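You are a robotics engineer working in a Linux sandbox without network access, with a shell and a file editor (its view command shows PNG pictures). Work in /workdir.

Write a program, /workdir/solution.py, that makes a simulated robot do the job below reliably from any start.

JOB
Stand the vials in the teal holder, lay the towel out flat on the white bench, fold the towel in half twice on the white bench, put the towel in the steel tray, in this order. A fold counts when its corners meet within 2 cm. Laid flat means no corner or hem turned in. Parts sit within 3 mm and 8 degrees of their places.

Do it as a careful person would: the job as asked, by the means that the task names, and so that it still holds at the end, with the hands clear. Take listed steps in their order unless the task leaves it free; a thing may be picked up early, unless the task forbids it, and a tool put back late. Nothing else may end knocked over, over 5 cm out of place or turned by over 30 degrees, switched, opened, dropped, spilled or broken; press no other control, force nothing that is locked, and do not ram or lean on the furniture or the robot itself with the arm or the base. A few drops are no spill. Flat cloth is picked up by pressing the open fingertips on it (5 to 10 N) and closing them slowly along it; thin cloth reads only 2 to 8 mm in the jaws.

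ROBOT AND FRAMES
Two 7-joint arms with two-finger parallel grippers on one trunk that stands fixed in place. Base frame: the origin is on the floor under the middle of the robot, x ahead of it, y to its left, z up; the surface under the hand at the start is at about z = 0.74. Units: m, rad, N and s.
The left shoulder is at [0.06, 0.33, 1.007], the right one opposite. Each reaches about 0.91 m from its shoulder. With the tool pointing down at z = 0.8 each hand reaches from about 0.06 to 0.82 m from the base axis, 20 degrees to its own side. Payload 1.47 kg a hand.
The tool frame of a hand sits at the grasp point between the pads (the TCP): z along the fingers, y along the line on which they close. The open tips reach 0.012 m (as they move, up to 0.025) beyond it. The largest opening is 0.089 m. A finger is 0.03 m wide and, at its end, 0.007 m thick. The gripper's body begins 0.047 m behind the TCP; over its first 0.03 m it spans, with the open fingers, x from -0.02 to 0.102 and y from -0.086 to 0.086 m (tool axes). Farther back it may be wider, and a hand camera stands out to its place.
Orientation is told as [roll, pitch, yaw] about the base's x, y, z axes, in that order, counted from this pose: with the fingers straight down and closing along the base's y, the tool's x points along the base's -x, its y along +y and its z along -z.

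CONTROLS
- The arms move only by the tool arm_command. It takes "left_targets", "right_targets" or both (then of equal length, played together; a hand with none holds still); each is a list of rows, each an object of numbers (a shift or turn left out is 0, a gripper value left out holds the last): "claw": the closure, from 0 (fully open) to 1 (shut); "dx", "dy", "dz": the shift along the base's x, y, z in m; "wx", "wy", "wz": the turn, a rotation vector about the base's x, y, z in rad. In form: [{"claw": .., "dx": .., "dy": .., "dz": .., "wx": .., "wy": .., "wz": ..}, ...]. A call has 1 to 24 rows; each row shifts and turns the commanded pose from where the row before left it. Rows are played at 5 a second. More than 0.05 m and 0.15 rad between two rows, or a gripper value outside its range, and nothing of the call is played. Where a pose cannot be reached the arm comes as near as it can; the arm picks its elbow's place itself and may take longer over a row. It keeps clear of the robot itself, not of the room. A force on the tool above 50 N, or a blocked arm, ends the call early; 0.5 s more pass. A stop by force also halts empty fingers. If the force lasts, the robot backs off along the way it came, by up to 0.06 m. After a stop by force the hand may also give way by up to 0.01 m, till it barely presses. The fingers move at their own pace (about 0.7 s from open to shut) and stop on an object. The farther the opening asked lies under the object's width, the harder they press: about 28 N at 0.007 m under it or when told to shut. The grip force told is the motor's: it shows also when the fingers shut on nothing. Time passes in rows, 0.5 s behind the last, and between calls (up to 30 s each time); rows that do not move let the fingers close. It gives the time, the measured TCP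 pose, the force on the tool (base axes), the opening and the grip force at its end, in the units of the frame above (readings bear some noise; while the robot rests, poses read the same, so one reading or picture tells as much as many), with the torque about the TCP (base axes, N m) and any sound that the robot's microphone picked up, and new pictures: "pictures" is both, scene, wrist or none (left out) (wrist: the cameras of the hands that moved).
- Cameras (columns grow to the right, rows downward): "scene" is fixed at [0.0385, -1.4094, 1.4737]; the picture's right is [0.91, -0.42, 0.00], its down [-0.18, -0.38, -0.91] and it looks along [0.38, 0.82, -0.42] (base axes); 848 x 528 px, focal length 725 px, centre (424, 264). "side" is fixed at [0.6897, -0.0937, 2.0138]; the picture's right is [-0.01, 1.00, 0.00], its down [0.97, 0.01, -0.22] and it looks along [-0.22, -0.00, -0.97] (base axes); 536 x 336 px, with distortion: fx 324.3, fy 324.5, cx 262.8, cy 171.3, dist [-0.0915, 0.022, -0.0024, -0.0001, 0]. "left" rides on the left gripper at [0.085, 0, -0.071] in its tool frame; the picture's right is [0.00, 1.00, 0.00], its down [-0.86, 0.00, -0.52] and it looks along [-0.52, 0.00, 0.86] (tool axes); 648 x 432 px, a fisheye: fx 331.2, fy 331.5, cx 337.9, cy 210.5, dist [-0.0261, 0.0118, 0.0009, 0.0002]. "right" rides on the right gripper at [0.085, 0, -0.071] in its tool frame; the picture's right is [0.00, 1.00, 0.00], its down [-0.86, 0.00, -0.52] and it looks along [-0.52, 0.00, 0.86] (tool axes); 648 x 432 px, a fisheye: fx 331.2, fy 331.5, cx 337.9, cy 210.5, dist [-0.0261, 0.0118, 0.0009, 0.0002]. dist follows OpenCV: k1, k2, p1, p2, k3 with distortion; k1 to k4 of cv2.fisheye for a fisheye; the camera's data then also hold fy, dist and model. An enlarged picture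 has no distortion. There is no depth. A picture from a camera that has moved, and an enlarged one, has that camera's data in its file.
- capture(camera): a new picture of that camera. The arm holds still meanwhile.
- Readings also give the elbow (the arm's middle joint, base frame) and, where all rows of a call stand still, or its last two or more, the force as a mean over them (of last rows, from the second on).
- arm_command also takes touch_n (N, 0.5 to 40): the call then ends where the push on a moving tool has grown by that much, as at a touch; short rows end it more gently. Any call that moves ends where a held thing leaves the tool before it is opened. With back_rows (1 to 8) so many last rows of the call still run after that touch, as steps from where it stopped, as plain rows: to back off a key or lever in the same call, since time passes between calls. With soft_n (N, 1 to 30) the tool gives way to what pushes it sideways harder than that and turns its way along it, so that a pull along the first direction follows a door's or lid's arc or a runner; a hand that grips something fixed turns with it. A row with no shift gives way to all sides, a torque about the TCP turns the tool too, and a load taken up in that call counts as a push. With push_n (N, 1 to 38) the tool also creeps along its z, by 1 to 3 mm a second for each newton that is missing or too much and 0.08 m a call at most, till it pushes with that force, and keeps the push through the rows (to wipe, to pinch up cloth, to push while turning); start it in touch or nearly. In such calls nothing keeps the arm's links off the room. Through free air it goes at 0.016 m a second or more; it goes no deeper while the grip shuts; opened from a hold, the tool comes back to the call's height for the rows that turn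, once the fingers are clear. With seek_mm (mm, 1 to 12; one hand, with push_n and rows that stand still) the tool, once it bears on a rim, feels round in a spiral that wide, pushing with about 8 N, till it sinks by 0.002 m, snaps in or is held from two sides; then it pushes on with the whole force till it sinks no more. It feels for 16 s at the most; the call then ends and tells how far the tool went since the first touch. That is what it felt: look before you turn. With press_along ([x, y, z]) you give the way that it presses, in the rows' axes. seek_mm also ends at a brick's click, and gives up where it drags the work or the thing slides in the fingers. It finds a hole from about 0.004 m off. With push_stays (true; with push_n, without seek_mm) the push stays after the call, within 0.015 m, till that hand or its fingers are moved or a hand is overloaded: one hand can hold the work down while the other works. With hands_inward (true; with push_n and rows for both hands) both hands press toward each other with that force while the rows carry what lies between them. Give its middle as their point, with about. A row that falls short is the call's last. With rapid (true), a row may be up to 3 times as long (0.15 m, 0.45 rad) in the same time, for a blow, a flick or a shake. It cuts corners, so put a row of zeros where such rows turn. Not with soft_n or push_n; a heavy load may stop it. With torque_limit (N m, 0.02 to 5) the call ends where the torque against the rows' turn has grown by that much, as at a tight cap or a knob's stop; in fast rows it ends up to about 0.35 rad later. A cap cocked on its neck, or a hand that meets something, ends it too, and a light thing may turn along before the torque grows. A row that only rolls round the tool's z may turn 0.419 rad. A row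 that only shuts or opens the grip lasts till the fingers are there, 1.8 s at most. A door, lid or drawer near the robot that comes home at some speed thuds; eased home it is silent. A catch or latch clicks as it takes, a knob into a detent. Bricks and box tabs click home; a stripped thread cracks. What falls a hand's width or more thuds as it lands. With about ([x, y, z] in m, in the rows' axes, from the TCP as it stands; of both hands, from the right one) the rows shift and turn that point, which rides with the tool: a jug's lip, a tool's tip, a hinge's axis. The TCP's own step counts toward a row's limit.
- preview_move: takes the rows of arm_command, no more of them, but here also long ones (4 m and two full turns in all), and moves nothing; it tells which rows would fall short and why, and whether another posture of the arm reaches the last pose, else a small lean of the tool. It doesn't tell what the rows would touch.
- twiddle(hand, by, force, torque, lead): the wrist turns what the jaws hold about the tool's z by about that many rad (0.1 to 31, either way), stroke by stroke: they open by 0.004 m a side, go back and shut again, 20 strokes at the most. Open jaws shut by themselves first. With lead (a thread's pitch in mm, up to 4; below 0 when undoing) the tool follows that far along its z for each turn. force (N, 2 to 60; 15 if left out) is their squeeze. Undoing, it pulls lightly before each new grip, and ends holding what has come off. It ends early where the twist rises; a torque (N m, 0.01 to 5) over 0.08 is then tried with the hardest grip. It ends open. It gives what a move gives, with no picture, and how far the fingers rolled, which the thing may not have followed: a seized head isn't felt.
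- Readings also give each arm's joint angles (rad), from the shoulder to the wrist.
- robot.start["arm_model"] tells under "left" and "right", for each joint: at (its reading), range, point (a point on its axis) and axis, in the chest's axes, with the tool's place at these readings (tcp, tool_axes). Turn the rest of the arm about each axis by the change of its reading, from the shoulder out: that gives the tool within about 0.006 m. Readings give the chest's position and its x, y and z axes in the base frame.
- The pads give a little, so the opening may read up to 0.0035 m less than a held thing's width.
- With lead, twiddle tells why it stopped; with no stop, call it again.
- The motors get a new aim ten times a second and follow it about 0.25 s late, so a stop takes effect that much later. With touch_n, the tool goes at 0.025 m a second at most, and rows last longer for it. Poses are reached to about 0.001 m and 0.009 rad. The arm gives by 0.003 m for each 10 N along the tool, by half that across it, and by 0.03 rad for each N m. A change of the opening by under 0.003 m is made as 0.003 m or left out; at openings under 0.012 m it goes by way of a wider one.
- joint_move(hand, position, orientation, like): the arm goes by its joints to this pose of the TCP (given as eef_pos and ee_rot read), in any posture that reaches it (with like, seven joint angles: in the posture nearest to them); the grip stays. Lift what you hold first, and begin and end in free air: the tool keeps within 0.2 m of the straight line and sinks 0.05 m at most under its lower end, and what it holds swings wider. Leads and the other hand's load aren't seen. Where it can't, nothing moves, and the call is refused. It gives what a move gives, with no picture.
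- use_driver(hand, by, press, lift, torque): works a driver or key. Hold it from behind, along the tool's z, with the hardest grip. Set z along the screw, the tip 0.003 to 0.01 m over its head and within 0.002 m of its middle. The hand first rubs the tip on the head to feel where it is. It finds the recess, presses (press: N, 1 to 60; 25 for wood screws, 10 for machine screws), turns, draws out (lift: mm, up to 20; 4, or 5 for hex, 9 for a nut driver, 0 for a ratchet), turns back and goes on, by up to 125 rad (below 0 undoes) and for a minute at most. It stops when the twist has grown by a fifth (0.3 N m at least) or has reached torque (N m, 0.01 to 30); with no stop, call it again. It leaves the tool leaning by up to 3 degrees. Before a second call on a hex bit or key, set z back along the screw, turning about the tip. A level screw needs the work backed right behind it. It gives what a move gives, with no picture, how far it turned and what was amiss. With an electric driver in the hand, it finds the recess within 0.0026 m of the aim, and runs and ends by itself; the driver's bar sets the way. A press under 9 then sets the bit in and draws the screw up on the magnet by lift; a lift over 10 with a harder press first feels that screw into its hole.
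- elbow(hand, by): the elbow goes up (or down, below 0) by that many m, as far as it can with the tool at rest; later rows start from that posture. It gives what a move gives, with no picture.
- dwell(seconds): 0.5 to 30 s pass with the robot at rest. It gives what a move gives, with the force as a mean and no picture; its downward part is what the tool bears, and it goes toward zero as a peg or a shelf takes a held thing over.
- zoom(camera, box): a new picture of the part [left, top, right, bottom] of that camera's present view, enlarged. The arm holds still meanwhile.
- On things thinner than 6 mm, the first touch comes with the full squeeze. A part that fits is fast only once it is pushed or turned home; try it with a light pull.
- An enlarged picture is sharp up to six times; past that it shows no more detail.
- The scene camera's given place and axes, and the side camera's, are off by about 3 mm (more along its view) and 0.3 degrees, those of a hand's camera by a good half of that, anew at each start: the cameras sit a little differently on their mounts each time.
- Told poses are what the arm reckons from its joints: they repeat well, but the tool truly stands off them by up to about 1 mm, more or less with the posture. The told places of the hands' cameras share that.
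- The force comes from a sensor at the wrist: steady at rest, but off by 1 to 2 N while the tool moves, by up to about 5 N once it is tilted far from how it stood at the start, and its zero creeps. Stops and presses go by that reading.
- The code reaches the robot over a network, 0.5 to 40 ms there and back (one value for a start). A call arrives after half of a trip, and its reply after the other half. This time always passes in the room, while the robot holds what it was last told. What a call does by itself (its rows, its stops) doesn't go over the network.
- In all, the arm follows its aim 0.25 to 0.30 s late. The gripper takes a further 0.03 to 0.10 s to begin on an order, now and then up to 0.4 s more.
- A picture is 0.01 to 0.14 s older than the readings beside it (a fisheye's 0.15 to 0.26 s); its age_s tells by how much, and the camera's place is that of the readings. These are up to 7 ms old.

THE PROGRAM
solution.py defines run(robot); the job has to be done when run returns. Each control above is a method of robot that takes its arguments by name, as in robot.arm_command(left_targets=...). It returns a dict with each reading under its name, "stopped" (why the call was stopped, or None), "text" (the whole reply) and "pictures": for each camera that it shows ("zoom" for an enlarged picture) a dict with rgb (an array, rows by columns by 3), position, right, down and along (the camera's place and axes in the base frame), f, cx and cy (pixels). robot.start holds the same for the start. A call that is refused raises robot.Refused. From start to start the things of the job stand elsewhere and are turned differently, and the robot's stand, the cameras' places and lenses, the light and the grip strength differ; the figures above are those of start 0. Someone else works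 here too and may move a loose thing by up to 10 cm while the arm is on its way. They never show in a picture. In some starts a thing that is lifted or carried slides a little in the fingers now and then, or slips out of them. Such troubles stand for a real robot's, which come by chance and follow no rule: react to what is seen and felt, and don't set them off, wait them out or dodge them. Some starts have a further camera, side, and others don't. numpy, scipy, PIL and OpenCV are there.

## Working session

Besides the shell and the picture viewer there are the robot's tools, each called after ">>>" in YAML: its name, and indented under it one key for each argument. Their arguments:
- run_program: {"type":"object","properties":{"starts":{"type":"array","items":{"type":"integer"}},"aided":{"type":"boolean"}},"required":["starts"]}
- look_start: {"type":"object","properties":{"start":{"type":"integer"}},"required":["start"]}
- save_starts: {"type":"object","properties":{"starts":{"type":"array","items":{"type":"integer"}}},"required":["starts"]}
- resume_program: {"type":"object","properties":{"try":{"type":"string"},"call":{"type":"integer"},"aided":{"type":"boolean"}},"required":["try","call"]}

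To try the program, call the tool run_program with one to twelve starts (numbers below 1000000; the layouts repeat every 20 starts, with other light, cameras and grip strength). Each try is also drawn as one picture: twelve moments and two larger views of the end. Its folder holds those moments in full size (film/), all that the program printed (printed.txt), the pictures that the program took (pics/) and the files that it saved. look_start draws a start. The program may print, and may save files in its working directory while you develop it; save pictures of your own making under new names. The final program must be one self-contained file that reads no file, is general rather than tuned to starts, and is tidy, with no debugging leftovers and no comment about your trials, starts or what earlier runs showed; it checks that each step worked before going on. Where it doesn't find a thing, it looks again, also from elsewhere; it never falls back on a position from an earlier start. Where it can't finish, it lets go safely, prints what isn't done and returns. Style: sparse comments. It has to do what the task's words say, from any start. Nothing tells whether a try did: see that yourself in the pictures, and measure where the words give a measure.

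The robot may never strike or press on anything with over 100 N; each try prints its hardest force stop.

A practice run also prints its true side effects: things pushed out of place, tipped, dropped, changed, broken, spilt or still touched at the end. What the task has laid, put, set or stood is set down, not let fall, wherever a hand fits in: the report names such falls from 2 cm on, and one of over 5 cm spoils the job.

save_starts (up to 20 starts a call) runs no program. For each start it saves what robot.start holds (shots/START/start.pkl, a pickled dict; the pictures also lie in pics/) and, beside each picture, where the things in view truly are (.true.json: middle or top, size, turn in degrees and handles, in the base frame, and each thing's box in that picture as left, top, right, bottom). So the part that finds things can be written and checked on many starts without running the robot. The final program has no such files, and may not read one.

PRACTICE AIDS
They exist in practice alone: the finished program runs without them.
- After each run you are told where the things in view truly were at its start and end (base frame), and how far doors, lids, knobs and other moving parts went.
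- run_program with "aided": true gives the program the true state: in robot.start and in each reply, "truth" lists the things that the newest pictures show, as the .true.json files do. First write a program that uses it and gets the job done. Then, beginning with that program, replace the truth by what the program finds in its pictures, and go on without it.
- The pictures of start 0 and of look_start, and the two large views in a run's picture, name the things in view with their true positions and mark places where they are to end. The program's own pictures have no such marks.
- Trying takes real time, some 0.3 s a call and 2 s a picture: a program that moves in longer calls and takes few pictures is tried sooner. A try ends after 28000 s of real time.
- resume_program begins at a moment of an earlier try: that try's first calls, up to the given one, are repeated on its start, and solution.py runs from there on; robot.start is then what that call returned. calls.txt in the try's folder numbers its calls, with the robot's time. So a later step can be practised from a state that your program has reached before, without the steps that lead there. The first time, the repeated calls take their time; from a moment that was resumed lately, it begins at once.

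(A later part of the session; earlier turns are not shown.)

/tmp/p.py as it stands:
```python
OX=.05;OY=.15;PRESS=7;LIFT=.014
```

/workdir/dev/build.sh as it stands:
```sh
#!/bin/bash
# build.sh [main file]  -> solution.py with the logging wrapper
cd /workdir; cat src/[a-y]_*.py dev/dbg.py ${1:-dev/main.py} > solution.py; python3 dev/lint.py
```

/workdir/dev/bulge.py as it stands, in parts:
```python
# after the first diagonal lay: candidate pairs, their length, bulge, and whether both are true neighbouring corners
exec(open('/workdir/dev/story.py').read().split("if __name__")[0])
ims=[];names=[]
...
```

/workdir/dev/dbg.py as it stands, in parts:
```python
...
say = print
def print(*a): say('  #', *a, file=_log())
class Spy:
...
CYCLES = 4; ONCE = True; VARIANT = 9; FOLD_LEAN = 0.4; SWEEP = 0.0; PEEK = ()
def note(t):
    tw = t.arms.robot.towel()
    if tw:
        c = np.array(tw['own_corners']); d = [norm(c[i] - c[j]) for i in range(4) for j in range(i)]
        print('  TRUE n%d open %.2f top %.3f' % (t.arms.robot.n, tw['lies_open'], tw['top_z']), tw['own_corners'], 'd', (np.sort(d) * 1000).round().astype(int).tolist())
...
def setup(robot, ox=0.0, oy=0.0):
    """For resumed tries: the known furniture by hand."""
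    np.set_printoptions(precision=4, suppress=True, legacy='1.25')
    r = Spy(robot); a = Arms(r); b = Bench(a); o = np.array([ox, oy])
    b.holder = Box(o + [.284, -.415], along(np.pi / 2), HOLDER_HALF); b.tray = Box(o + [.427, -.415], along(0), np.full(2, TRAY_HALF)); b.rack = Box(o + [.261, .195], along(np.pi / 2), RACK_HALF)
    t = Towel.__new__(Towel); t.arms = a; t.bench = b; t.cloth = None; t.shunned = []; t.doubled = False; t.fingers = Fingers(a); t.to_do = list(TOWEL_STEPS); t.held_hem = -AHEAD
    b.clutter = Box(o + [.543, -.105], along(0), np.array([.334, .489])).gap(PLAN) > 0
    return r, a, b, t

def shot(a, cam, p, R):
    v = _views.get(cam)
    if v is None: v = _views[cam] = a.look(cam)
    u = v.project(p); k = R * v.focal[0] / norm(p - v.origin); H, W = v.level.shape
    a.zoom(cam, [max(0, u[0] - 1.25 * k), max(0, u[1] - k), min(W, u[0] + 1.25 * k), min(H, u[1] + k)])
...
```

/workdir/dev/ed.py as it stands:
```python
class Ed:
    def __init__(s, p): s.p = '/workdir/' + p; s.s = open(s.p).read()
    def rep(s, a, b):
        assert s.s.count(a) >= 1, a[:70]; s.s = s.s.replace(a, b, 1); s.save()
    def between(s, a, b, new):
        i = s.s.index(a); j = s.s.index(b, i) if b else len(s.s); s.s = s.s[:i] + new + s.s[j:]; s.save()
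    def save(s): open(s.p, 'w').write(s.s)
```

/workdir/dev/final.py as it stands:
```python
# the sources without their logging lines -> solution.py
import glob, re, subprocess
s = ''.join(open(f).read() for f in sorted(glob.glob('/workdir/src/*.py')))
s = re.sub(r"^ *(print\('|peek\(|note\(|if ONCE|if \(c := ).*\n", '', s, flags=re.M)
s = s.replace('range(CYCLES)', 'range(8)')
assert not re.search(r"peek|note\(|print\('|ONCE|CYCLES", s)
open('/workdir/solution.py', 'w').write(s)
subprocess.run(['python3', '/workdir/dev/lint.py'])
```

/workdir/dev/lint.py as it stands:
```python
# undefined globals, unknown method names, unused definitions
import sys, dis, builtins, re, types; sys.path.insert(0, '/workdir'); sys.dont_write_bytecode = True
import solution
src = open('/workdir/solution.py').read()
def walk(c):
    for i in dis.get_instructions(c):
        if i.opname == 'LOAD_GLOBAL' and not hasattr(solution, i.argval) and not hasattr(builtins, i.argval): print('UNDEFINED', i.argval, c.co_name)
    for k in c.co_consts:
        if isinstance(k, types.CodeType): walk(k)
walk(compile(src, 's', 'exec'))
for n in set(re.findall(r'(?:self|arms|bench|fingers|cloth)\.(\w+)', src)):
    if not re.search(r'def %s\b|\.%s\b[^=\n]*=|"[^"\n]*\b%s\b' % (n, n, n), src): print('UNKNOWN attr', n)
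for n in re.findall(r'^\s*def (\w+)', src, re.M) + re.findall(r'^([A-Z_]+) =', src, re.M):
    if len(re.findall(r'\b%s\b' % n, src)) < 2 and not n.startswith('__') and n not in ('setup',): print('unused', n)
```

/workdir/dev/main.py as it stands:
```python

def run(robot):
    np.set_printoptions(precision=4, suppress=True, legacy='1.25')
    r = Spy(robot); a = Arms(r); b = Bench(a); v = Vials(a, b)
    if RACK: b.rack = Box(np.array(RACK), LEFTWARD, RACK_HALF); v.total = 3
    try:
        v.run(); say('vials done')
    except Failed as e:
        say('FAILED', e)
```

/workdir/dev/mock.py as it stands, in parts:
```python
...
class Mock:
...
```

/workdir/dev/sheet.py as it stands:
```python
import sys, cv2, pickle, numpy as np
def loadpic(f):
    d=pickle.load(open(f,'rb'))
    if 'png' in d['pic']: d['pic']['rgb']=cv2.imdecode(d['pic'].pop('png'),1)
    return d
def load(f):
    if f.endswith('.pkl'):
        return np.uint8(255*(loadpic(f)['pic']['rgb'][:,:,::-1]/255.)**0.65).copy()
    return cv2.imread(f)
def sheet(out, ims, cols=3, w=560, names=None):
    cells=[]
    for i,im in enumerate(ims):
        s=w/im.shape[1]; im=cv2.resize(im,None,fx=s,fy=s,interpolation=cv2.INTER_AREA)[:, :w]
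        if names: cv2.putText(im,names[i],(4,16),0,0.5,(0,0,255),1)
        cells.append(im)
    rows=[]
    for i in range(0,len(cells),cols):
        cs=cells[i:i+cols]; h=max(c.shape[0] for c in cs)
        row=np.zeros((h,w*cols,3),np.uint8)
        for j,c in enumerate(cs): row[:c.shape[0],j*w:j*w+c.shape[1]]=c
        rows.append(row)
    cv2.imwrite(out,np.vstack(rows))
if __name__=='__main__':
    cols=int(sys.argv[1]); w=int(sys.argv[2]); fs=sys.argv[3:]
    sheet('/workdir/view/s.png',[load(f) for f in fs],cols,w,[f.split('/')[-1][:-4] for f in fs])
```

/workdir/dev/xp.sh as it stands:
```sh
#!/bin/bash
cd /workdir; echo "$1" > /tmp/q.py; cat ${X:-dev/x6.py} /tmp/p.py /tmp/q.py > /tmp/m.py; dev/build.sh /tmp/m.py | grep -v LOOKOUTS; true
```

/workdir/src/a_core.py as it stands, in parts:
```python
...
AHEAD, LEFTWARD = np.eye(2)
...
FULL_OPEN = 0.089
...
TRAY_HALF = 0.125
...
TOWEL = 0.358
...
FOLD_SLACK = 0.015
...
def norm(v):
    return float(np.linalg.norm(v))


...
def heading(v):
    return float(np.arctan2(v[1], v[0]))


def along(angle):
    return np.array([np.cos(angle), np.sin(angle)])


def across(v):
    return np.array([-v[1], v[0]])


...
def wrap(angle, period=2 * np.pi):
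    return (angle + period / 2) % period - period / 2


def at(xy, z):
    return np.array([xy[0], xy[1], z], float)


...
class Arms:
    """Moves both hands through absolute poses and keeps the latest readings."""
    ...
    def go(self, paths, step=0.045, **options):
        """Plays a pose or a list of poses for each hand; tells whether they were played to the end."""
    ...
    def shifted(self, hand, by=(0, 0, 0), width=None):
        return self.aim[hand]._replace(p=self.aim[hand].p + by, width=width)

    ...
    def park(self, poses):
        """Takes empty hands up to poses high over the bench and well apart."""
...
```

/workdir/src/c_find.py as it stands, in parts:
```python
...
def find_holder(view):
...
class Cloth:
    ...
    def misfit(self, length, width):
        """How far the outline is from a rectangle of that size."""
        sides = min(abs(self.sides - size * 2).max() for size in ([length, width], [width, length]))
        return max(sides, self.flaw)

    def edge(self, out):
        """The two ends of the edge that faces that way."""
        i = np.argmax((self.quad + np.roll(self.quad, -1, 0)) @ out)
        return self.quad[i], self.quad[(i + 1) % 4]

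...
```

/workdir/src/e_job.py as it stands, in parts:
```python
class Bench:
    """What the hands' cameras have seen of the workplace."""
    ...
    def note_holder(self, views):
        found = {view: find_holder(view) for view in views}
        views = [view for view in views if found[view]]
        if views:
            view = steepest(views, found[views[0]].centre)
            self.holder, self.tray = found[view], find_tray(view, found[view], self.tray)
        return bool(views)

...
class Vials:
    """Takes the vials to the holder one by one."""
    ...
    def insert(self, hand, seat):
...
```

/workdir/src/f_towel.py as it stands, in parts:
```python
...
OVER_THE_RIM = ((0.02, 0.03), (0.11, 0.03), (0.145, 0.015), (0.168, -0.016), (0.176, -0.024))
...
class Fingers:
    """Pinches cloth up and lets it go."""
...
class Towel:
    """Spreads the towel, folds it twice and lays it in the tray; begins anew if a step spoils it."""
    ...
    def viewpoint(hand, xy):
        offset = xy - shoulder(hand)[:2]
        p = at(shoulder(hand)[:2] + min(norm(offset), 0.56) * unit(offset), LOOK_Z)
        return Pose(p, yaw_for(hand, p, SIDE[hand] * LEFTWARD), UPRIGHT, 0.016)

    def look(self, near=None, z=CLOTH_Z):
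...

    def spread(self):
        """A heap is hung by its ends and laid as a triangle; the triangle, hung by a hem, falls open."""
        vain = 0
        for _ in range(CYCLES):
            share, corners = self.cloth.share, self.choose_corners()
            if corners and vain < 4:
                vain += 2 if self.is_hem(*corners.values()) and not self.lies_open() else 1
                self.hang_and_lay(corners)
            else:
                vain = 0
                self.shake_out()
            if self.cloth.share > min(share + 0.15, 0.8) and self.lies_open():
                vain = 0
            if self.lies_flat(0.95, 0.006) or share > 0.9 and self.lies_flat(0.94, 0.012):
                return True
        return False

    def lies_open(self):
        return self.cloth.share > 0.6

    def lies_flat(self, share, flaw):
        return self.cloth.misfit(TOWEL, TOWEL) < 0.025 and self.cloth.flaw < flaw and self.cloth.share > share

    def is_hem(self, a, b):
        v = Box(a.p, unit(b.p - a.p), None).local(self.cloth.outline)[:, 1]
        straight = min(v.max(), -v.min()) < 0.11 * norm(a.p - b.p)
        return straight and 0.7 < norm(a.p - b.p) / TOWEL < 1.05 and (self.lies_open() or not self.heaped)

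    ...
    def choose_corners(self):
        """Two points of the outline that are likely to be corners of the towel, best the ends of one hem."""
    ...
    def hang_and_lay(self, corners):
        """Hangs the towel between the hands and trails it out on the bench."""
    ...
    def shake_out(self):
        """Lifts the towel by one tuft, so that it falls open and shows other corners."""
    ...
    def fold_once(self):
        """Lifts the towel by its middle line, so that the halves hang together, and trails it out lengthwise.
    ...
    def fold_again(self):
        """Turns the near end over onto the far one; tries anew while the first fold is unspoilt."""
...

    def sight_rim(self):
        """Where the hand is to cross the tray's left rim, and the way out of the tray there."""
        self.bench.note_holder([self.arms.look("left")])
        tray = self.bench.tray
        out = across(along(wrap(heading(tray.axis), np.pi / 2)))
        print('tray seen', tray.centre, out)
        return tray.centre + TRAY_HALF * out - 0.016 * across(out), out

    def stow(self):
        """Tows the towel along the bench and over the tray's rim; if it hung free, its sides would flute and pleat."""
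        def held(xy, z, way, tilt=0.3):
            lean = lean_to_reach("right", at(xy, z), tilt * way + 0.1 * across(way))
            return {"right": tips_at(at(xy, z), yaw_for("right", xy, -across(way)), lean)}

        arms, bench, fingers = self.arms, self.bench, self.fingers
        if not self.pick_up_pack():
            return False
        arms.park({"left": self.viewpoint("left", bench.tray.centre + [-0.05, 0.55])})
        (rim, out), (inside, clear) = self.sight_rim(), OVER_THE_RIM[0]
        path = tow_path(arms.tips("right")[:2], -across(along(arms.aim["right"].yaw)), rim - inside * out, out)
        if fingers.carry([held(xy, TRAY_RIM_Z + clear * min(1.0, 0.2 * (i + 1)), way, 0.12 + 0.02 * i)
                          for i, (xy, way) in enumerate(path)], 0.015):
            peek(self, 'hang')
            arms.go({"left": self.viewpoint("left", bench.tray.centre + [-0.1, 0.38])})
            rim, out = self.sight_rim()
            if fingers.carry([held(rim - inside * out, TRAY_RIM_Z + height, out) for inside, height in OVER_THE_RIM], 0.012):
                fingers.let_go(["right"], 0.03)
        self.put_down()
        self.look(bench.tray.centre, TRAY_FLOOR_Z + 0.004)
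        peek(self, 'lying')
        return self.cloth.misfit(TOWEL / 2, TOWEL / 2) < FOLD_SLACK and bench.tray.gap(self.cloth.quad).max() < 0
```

View /workdir/view/s.png

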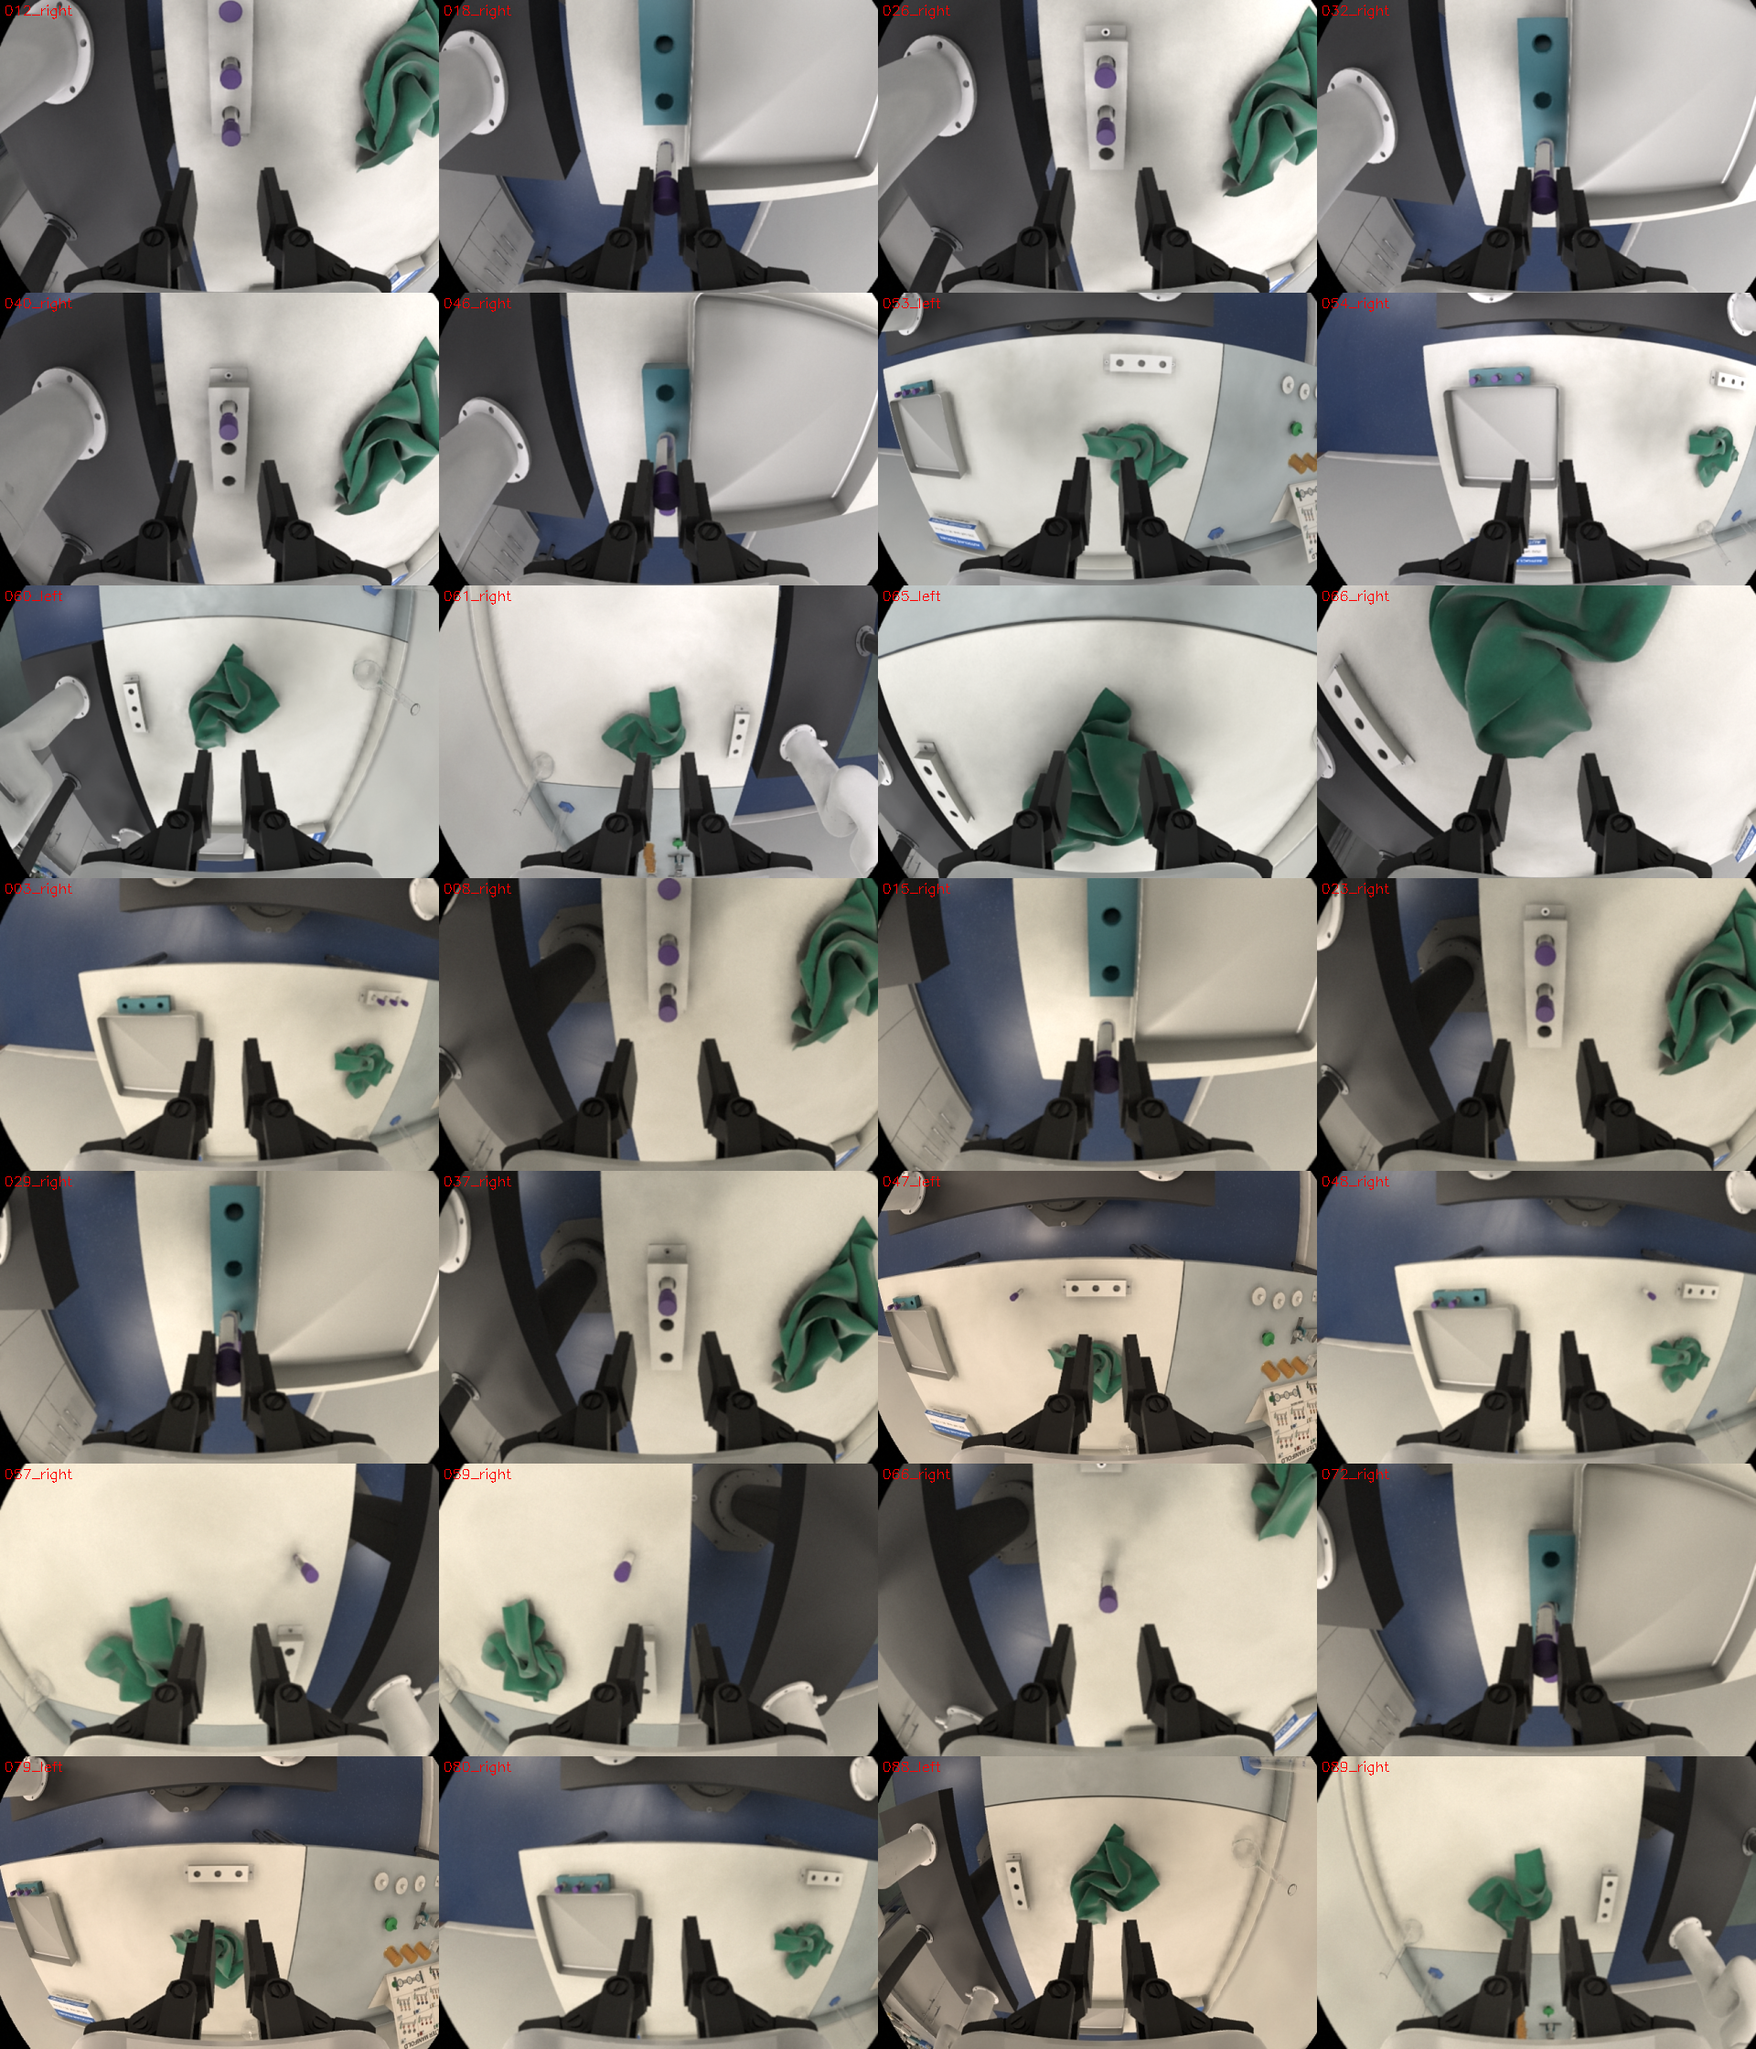

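```bash
cd /workdir; cat > /tmp/e.py <<'E'
import sys; sys.path.insert(0,'/workdir/dev')
from ed import Ed
e=Ed('src/f_towel.py')
e.between("    def sight_rim(self):","    def stow(self):",'''    def sight_rim(self, distance):
        """Where the hand is to cross the tray's left rim, and the way out of the tray there; looks whether it has moved."""
        arms, bench = self.arms, self.bench
        arms.park({"left": self.viewpoint("left", bench.holder.centre + distance * LEFTWARD)._replace(width=FULL_OPEN)})
        view = arms.look("left")
        holder = find_holder(view)
        print('holder seen', holder and holder[:2], bench.holder[:2])
        if holder and norm(holder.centre - bench.holder.centre) > 0.02:
            bench.note_holder([view])
        out = across(along(wrap(heading(bench.tray.axis), np.pi / 2)))
        return bench.tray.centre + TRAY_HALF * out - 0.016 * across(out), out

''')
e.rep('''        arms.park({"left": self.viewpoint("left", bench.tray.centre + [-0.05, 0.55])})
        (rim, out), (inside, clear) = self.sight_rim(), OVER_THE_RIM[0]
''','''        (rim, out), (inside, clear) = self.sight_rim(0.55), OVER_THE_RIM[0]
''')
e.rep('''            arms.go({"left": self.viewpoint("left", bench.tray.centre + [-0.1, 0.38])})
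            rim, out = self.sight_rim()
''','''            rim, out = self.sight_rim(0.36)
''')
e.between("    def spread(self):","    def lies_open",'''    def spread(self):
        """A heap is hung by its ends and laid as a triangle; the triangle, hung by a hem, falls open."""
        vain = nearly_flat = 0
        for _ in range(CYCLES):
            share, corners = self.cloth.share, self.choose_corners()
            if corners and vain < 4:
                vain += 2 if self.is_hem(*corners.values()) and not self.lies_open() else 1
                self.hang_and_lay(corners)
            else:
                vain = 0
                self.shake_out()
            if self.cloth.share > min(share + 0.15, 0.8) and self.lies_open():
                vain = 0
            nearly_flat += self.cloth.share > 0.9
            if self.lies_flat(0.95, 0.006) or nearly_flat > 2 and self.lies_flat(0.94, 0.009):
                return True
        return False

''')
e=Ed('dev/dbg.py')
e.rep("t.doubled = False","t.heaped = False")
E
python3 /tmp/e.py; cat > dev/x28.py <<'E'
def run(robot):
    global PEEK, CYCLES, FOLD_SLACK
    r, a, b, t = setup(robot, OX, OY); CYCLES = 1; FOLD_SLACK = .02
    def corners():
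        a.look('scene'); note(t)
        for q in t.cloth.quad: shot(a, 'scene', at(q + 0.1 * (t.cloth.box.centre - q), .745), 0.06)
    t.look(); corners(); t.shunned = list(t.cloth.edge(AHEAD)); t.held_hem = 0 * AHEAD
    say(t.spread()); corners()
    PEEK = ('lying',)
    say(t.fold_once() and t.fold_again() and t.stow())
E
echo "" > /tmp/p.py; X=dev/x28.py dev/xp.sh "OX=0;OY=.1"; python3 - <<'E'
import re,glob,numpy as np
# share and flaw against the true openness, for each lay that was nearly flat
for d in sorted(glob.glob('/workdir/runs/093*')+glob.glob('/workdir/runs/107*')):
    t=open(d+'/log.txt').read().split('== fold_once')[0]; o=[d[-3:]]
    for sh,rag,m,op,top in re.findall(r'cloth share (\S+) whole \d ragged (\S+) sides \[.*?\] missing \[(.*?)\].*\n.*open (\S+) top (\S+)',t):
        if float(sh)>.8: o.append('sh%s r%d m%d o%s t%s |'%(sh,1e3*float(rag),1e3*max(map(float,m.split()))-4,op,top[2:]))
    print(*o)
E
```

```text
620 sh0.951 r6 m2 o0.98 t755 |
621 sh0.959 r3 m4 o0.98 t753 |
622 sh0.931 r7 m2 o0.95 t758 | sh0.969 r7 m7 o0.97 t755 |
624 sh0.960 r4 m5 o0.99 t753 |
625 sh0.945 r4 m2 o0.97 t751 | sh0.952 r4 m4 o0.97 t756 |
626 sh0.949 r4 m2 o0.96 t751 | sh0.963 r4 m3 o0.98 t752 |
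628
631 sh0.973 r3 m4 o1.00 t753 |
635 sh0.953 r4 m4 o1.00 t756 |
639 sh0.917 r23 m27 o0.94 t766 | sh0.956 r7 m2 o0.98 t754 |
644 sh0.959 r2 m5 o0.98 t752 |
659 sh0.881 r20 m3 o0.89 t775 | sh0.968 r2 m2 o0.99 t750 |
660 sh0.958 r6 m3 o0.98 t755 | sh0.968 r2 m3 o0.98 t751 |
661 sh0.947 r6 m6 o0.97 t756 | sh0.951 r4 m3 o0.99 t755 |
662 sh0.952 r5 m5 o0.98 t754 |
664
666 sh0.966 r4 m6 o0.97 t753 |
668 sh0.954 r4 m4 o0.97 t755 |
671 sh0.958 r4 m8 o0.98 t753 | sh0.965 r3 m5 o0.99 t751 |
675 sh0.968 r4 m4 o0.97 t753 |
679
684 sh0.950 r3 m2 o0.97 t750 |
691 sh0.961 r5 m6 o0.97 t753 |
699 sh0.976 r5 m7 o0.97 t755 | sh0.983 r5 m7 o0.99 t751 |
```

>>> resume_program:
  try: "108_start707"
  call: 109
  aided: true

```text
start 707: the program ran to its end; ended at 390 s after 116 calls; force stops 0; side effects: none; picture: runs/109_start707/film.png
truly, at the start (base frame, m): spore vial middle [0.261, 0.34, 0.774], turned -90.0 degrees; spore vial middle [0.261, 0.295, 0.774], turned -90.0 degrees; spore vial middle [0.261, 0.25, 0.774], turned -90.0 degrees; towel middle [0.473, 0.29, 0.761], its own corners [[0.473, 0.268, 0.741], [0.423, 0.167, 0.75], [0.546, 0.321, 0.741], [0.496, 0.436, 0.741]], 24% lying open; white bench top [0.543, -0.005, 0.74], turned -90.0 degrees; tray top [0.427, -0.315, 0.744], turned -90.0 degrees; steel tray middle [0.409, -0.315, 0.76], turned -90.0 degrees; measuring flask middle [0.809, 0.395, 0.845], turned -80.0 degrees; measuring cylinder middle [0.809, 0.615, 0.865], turned -100.0 degrees
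truly, at the end (base frame, m): spore vial middle [0.28, -0.274, 0.774], turned -90.0 degrees; spore vial middle [0.28, -0.319, 0.774], turned -90.0 degrees; spore vial middle [0.281, -0.364, 0.774], turned -89.0 degrees; towel middle [0.423, -0.313, 0.747], its own corners [[0.339, -0.226, 0.75], [0.336, -0.232, 0.751], [0.342, -0.232, 0.745], [0.34, -0.226, 0.747]], 26% lying open; white bench top [0.543, -0.005, 0.74], turned -90.0 degrees; tray top [0.424, -0.317, 0.744], turned -89.0 degrees; steel tray middle [0.406, -0.317, 0.76], turned -89.0 degrees
False
True
```

```bash
cd /workdir; grep -E 'cloth share|TRUE|holder seen|widths|pair|!!' runs/109_start707/log.txt | cut -c1-260; python3 dev/sheet.py 4 480 $(ls runs/109_start707/p*_zoom.pkl | head -8) $(ls runs/109_start707/p*_left.pkl | tail -3)
```

```text
  # cloth share 0.944 whole 1 ragged 0.008 sides [0.353 0.344 0.349 0.349] missing [0.004 0.003 0.01  0.005] quad [[0.336, 0.207], [0.337, -0.147], [0.68, -0.151], [0.685, 0.198]]
  #   TRUE n3 open 0.98 top 0.753 [[0.335, -0.145, 0.741], [0.673, -0.138, 0.741], [0.683, 0.199, 0.741], [0.335, 0.207, 0.742]] d [337, 338, 348, 352, 483, 489]
  #   TRUE n4 open 0.98 top 0.753 [[0.335, -0.145, 0.741], [0.673, -0.138, 0.741], [0.683, 0.199, 0.741], [0.335, 0.207, 0.742]] d [337, 338, 348, 352, 483, 489]
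  # spot [0.504 0.032] pair {'left': array([0.3394, 0.2049]), 'right': array([ 0.3394, -0.1449])} True
  # widths [0.0029, 0.0023]
24 arm_command 4s t=223.7 L n3 [0.3444,0.1944,0.7752] r[-0.01,0.0,-1.56] F[-0.1,-1.2,0.1] w0.0029 g6 j7 1.96 R n3 [0.3432,-0.1302,0.7749] r[0.0,0.0,1.58] F[0.1,2.0,-0.1] w0.0023 g28 j7 2.17 {'touch_n': 2.5} !! stopped in row 3 (right hand): the force on the to
  # cloth share 0.942 whole 1 ragged 0.002 sides [0.355 0.346 0.351 0.339] missing [0.002 0.001 0.007 0.003] quad [[0.329, 0.208], [0.325, -0.146], [0.671, -0.149], [0.668, 0.202]]
  #   TRUE n28 open 0.97 top 0.756 [[0.32, -0.145, 0.741], [0.664, -0.142, 0.741], [0.667, 0.205, 0.741], [0.323, 0.21, 0.741]] d [344, 344, 347, 355, 490, 493]
  #   TRUE n29 open 0.97 top 0.756 [[0.32, -0.145, 0.741], [0.664, -0.142, 0.741], [0.667, 0.205, 0.741], [0.323, 0.21, 0.741]] d [344, 344, 347, 355, 490, 493]
  # widths [0.0029, 0.0029]
  #   TRUE n53 open 0.50 top 0.755 [[0.313, 0.096, 0.749], [0.317, 0.086, 0.751], [0.662, 0.098, 0.741], [0.671, 0.099, 0.743]] d [9, 11, 345, 349, 354, 358]
  # widths [0.0029, 0.0023]
  #   TRUE n65 open 0.31 top 0.881 [[0.484, 0.092, 0.881], [0.482, 0.096, 0.871], [0.655, 0.1, 0.741], [0.662, 0.101, 0.743]] d [7, 11, 216, 221, 221, 225]
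  #   TRUE n67 open 0.26 top 0.830 [[0.623, 0.101, 0.83], [0.618, 0.105, 0.822], [0.655, 0.1, 0.741], [0.662, 0.101, 0.743]] d [7, 10, 89, 91, 95, 95]
  # cloth share 0.252 whole 1 ragged 0.003 sides [0.184 0.174 0.181 0.183] missing [0.005 0.006 0.003 0.007] quad [[0.669, 0.104], [0.485, 0.093], [0.499, -0.08], [0.679, -0.078]]
  #   TRUE n77 open 0.26 top 0.757 [[0.669, 0.102, 0.746], [0.659, 0.107, 0.747], [0.659, 0.099, 0.741], [0.667, 0.101, 0.743]] d [4, 8, 10, 11, 11, 12]
  #   TRUE n79 open 0.26 top 0.757 [[0.669, 0.102, 0.746], [0.659, 0.107, 0.747], [0.659, 0.099, 0.741], [0.667, 0.101, 0.743]] d [4, 8, 10, 11, 11, 12]
  # widths [0.0044]
  # widths [0.0047, 0.0044]
  # holder seen (array([ 0.2808, -0.3156]), array([-0.0161,  0.9999])) (array([ 0.284, -0.315]), array([0., 1.]))
  # holder seen (array([ 0.2821, -0.3194]), array([0., 1.])) (array([ 0.284, -0.315]), array([0., 1.]))
  # cloth share 0.247 whole 1 ragged 0.002 sides [0.176 0.17  0.186 0.182] missing [0.005 0.001 0.005 0.007] quad [[0.341, -0.409], [0.517, -0.4], [0.519, -0.23], [0.334, -0.227]]
  #   TRUE n115 open 0.26 top 0.757 [[0.339, -0.226, 0.75], [0.336, -0.232, 0.751], [0.342, -0.232, 0.745], [0.34, -0.226, 0.747]] d [3, 7, 7, 8, 8, 8]
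  #   TRUE n116 open 0.26 top 0.757 [[0.339, -0.226, 0.75], [0.336, -0.232, 0.751], [0.342, -0.232, 0.745], [0.34, -0.226, 0.747]] d [3, 7, 7, 8, 8, 8]
```

View /workdir/view/s.png

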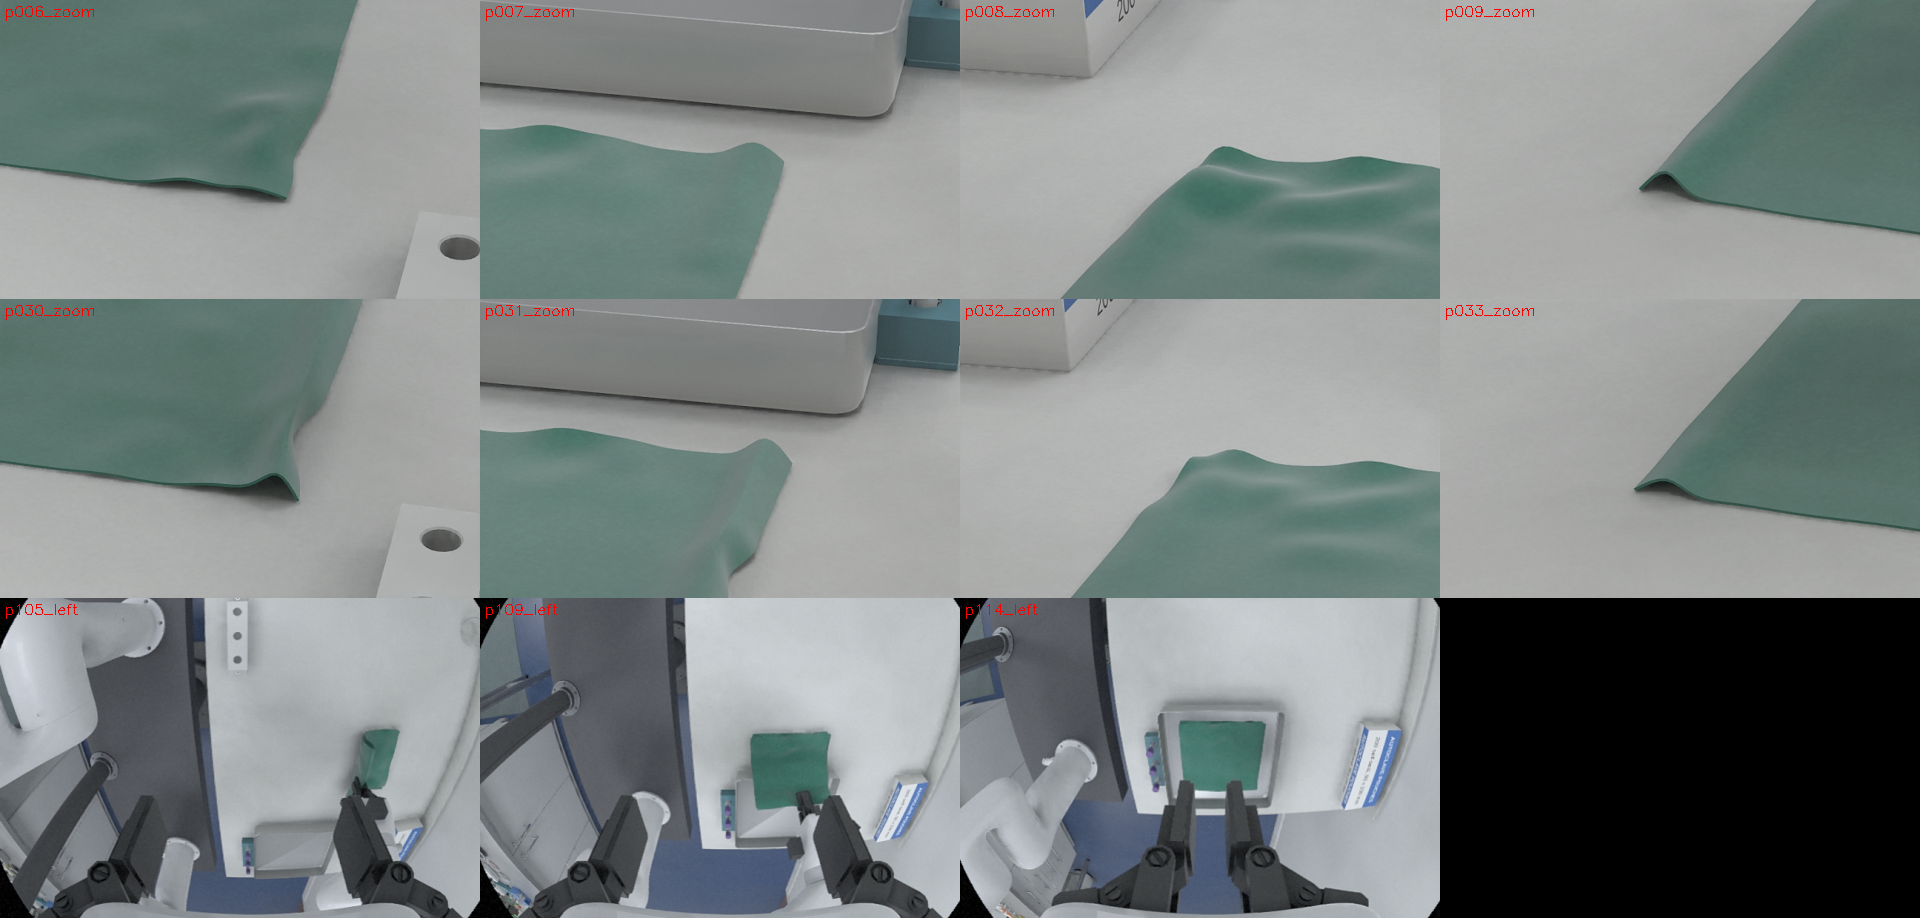

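```bash
cd /workdir; cat > /tmp/e.py <<'E'
import sys; sys.path.insert(0,'/workdir/dev')
from ed import Ed
e=Ed('src/f_towel.py')
e.rep('''            nearly_flat += self.cloth.share > 0.9
            if self.lies_flat(0.95, 0.006) or nearly_flat > 2 and self.lies_flat(0.94, 0.009):
                return True
''','''            relaid = relaid + 1 if share > 0.85 else 0
            if self.lies_flat(relaid):
                return True
''')
e.rep("vain = nearly_flat = 0","vain = relaid = 0")
e.between("    def lies_flat(","    def is_hem",'''    def lies_flat(self, relaid):
        """Each laying leaves a low wave along the hem that was held, and the outline a little smaller."""
        cloth = self.cloth
        return (cloth.misfit(TOWEL, TOWEL) < 0.025 and cloth.flaw < (0.012 if relaid else 0.006)
                and cloth.share > max(0.95 - 0.012 * relaid, 0.92))

''')
E
python3 /tmp/e.py; python3 dev/final.py
```

```text
(no output)
```

>>> save_starts:
  starts: [720,721,722,723,725,726,727,728,729,731,735,739]

```text
shots/720: start.pkl, pics/000_scene.true.json, pics/000_right.true.json, pics/000_left.true.json, pics/000_side.true.json
shots/721: start.pkl, pics/000_scene.true.json, pics/000_right.true.json, pics/000_left.true.json, pics/000_side.true.json
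shots/722: start.pkl, pics/000_scene.true.json, pics/000_right.true.json, pics/000_left.true.json, pics/000_side.true.json
shots/723: start.pkl, pics/000_scene.true.json, pics/000_right.true.json, pics/000_left.true.json, pics/000_side.true.json
shots/725: start.pkl, pics/000_scene.true.json, pics/000_right.true.json, pics/000_left.true.json, pics/000_side.true.json
shots/726: start.pkl, pics/000_scene.true.json, pics/000_right.true.json, pics/000_left.true.json, pics/000_side.true.json
shots/727: start.pkl, pics/000_scene.true.json, pics/000_right.true.json, pics/000_left.true.json, pics/000_side.true.json
shots/728: start.pkl, pics/000_scene.true.json, pics/000_right.true.json, pics/000_left.true.json, pics/000_side.true.json
shots/729: start.pkl, pics/000_scene.true.json, pics/000_right.true.json, pics/000_left.true.json, pics/000_side.true.json
shots/731: start.pkl, pics/000_scene.true.json, pics/000_right.true.json, pics/000_left.true.json, pics/000_side.true.json
shots/735: start.pkl, pics/000_scene.true.json, pics/000_right.true.json, pics/000_left.true.json, pics/000_side.true.json
shots/739: start.pkl, pics/000_scene.true.json, pics/000_right.true.json, pics/000_left.true.json, pics/000_side.true.json
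```

```bash
cd /workdir; python3 - <<'E'
import pickle
V={720:('spread',0,'left'),721:('spread',0,'right'),722:('spread',2,'right'),723:('spread',2,'left'),725:('fold_once',0,'right'),726:('strip',0,''),727:('strip',0,''),728:('fold_again',0,'left'),729:('fold_once',0,'left'),731:('spread',0,'left'),735:('strip',0,''),739:('spread',2,'right')}
tab={}
for s,v in V.items():
    d=pickle.load(open('shots/%d/start.pkl'%s,'rb')); k=round(float(sum(d['pictures']['scene']['position'])+d['pictures']['left']['f']),3); tab[k]=v
assert len(tab)==12
open('dev/main_fault.py','w').write('FAULTS = %r\n'%tab+'''
def run(robot):
    global PEEK, CYCLES, ONCE, find_strip
    PEEK = (); CYCLES = 8; ONCE = False
    np.set_printoptions(precision=4, suppress=True, legacy='1.25')
    P = robot.start['pictures']; key = float(sum(P['scene']['position']) + P['left']['f'])
    fault = FAULTS[min(FAULTS, key=lambda k: abs(k - key))]; state = dict(phase='', n=0, done=False)
    r = Spy(robot); a = Arms(r); b = Bench(a); r.limit = 2900
    print('FAULT', fault)
    def phase(name):
        f = getattr(Towel, name)
        def g(self):
            state.update(phase=name, n=0); return f(self)
        g.__name__ = name; setattr(Towel, name, g)
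    for name in ('spread', 'fold_once', 'fold_again', 'stow'): phase(name)
    carry, strip = Fingers.carry, find_strip
    def faulty(self, steps, step):
        state['n'] += 1
        if not state['done'] and (state['phase'], state['n'] - 1) == fault[:2]:
            state['done'] = True; carry(self, steps[:len(steps) // 2 + 1], step); h = fault[2]; print('DROP', h)
            a.go({h: [a.shifted(h, width=0.04)] * 6}); a.go({h: a.shifted(h, width=0.0)})
            return False
        return carry(self, steps, step)
    def find_strip(*x):
        if fault[0] == 'strip' and not state['done']:
            state['done'] = True; return None
        return strip(*x)
    Fingers.carry = faulty
    try:
        Vials(a, b).run()
        Towel(a, b).run()
        print('DONE')
    except Failed as e:
        print('FAILED', e)
    except Exception:
        import traceback; print('FAILED crash', traceback.format_exc())
    print('real', _time.time() - r.t0)
''')
E
dev/build.sh dev/main_fault.py; timeout 500 python3 dev/mock.py; python3 - <<'E'
import sys,os; sys.path.insert(0,'/workdir/dev'); 
import mock, solution as S, pickle
S.Vials.run=lambda self:None
m=mock.Mock(0)
init=S.Towel.__init__
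def i2(self,a,b):
    r,a2,b2,t=S.setup(m); self.__dict__.update(t.__dict__); self.arms=a; b2.arms=a; self.fingers=S.Fingers(a); m.t=self
S.Towel.__init__=i2
S.run(m)
E
grep -E 'FAULT|DROP|FAILED|DONE|Error' /tmp/log.txt
```

```text
unused shot
11 None failed the towel did not come to lie as it should
19 10 failed the towel did not come to lie as it should
1 60 failed the towel did not come to lie as it should
  # FAULT ('spread', 0, 'right')
  # DROP right
  # FAILED the towel did not come to lie as it should
```

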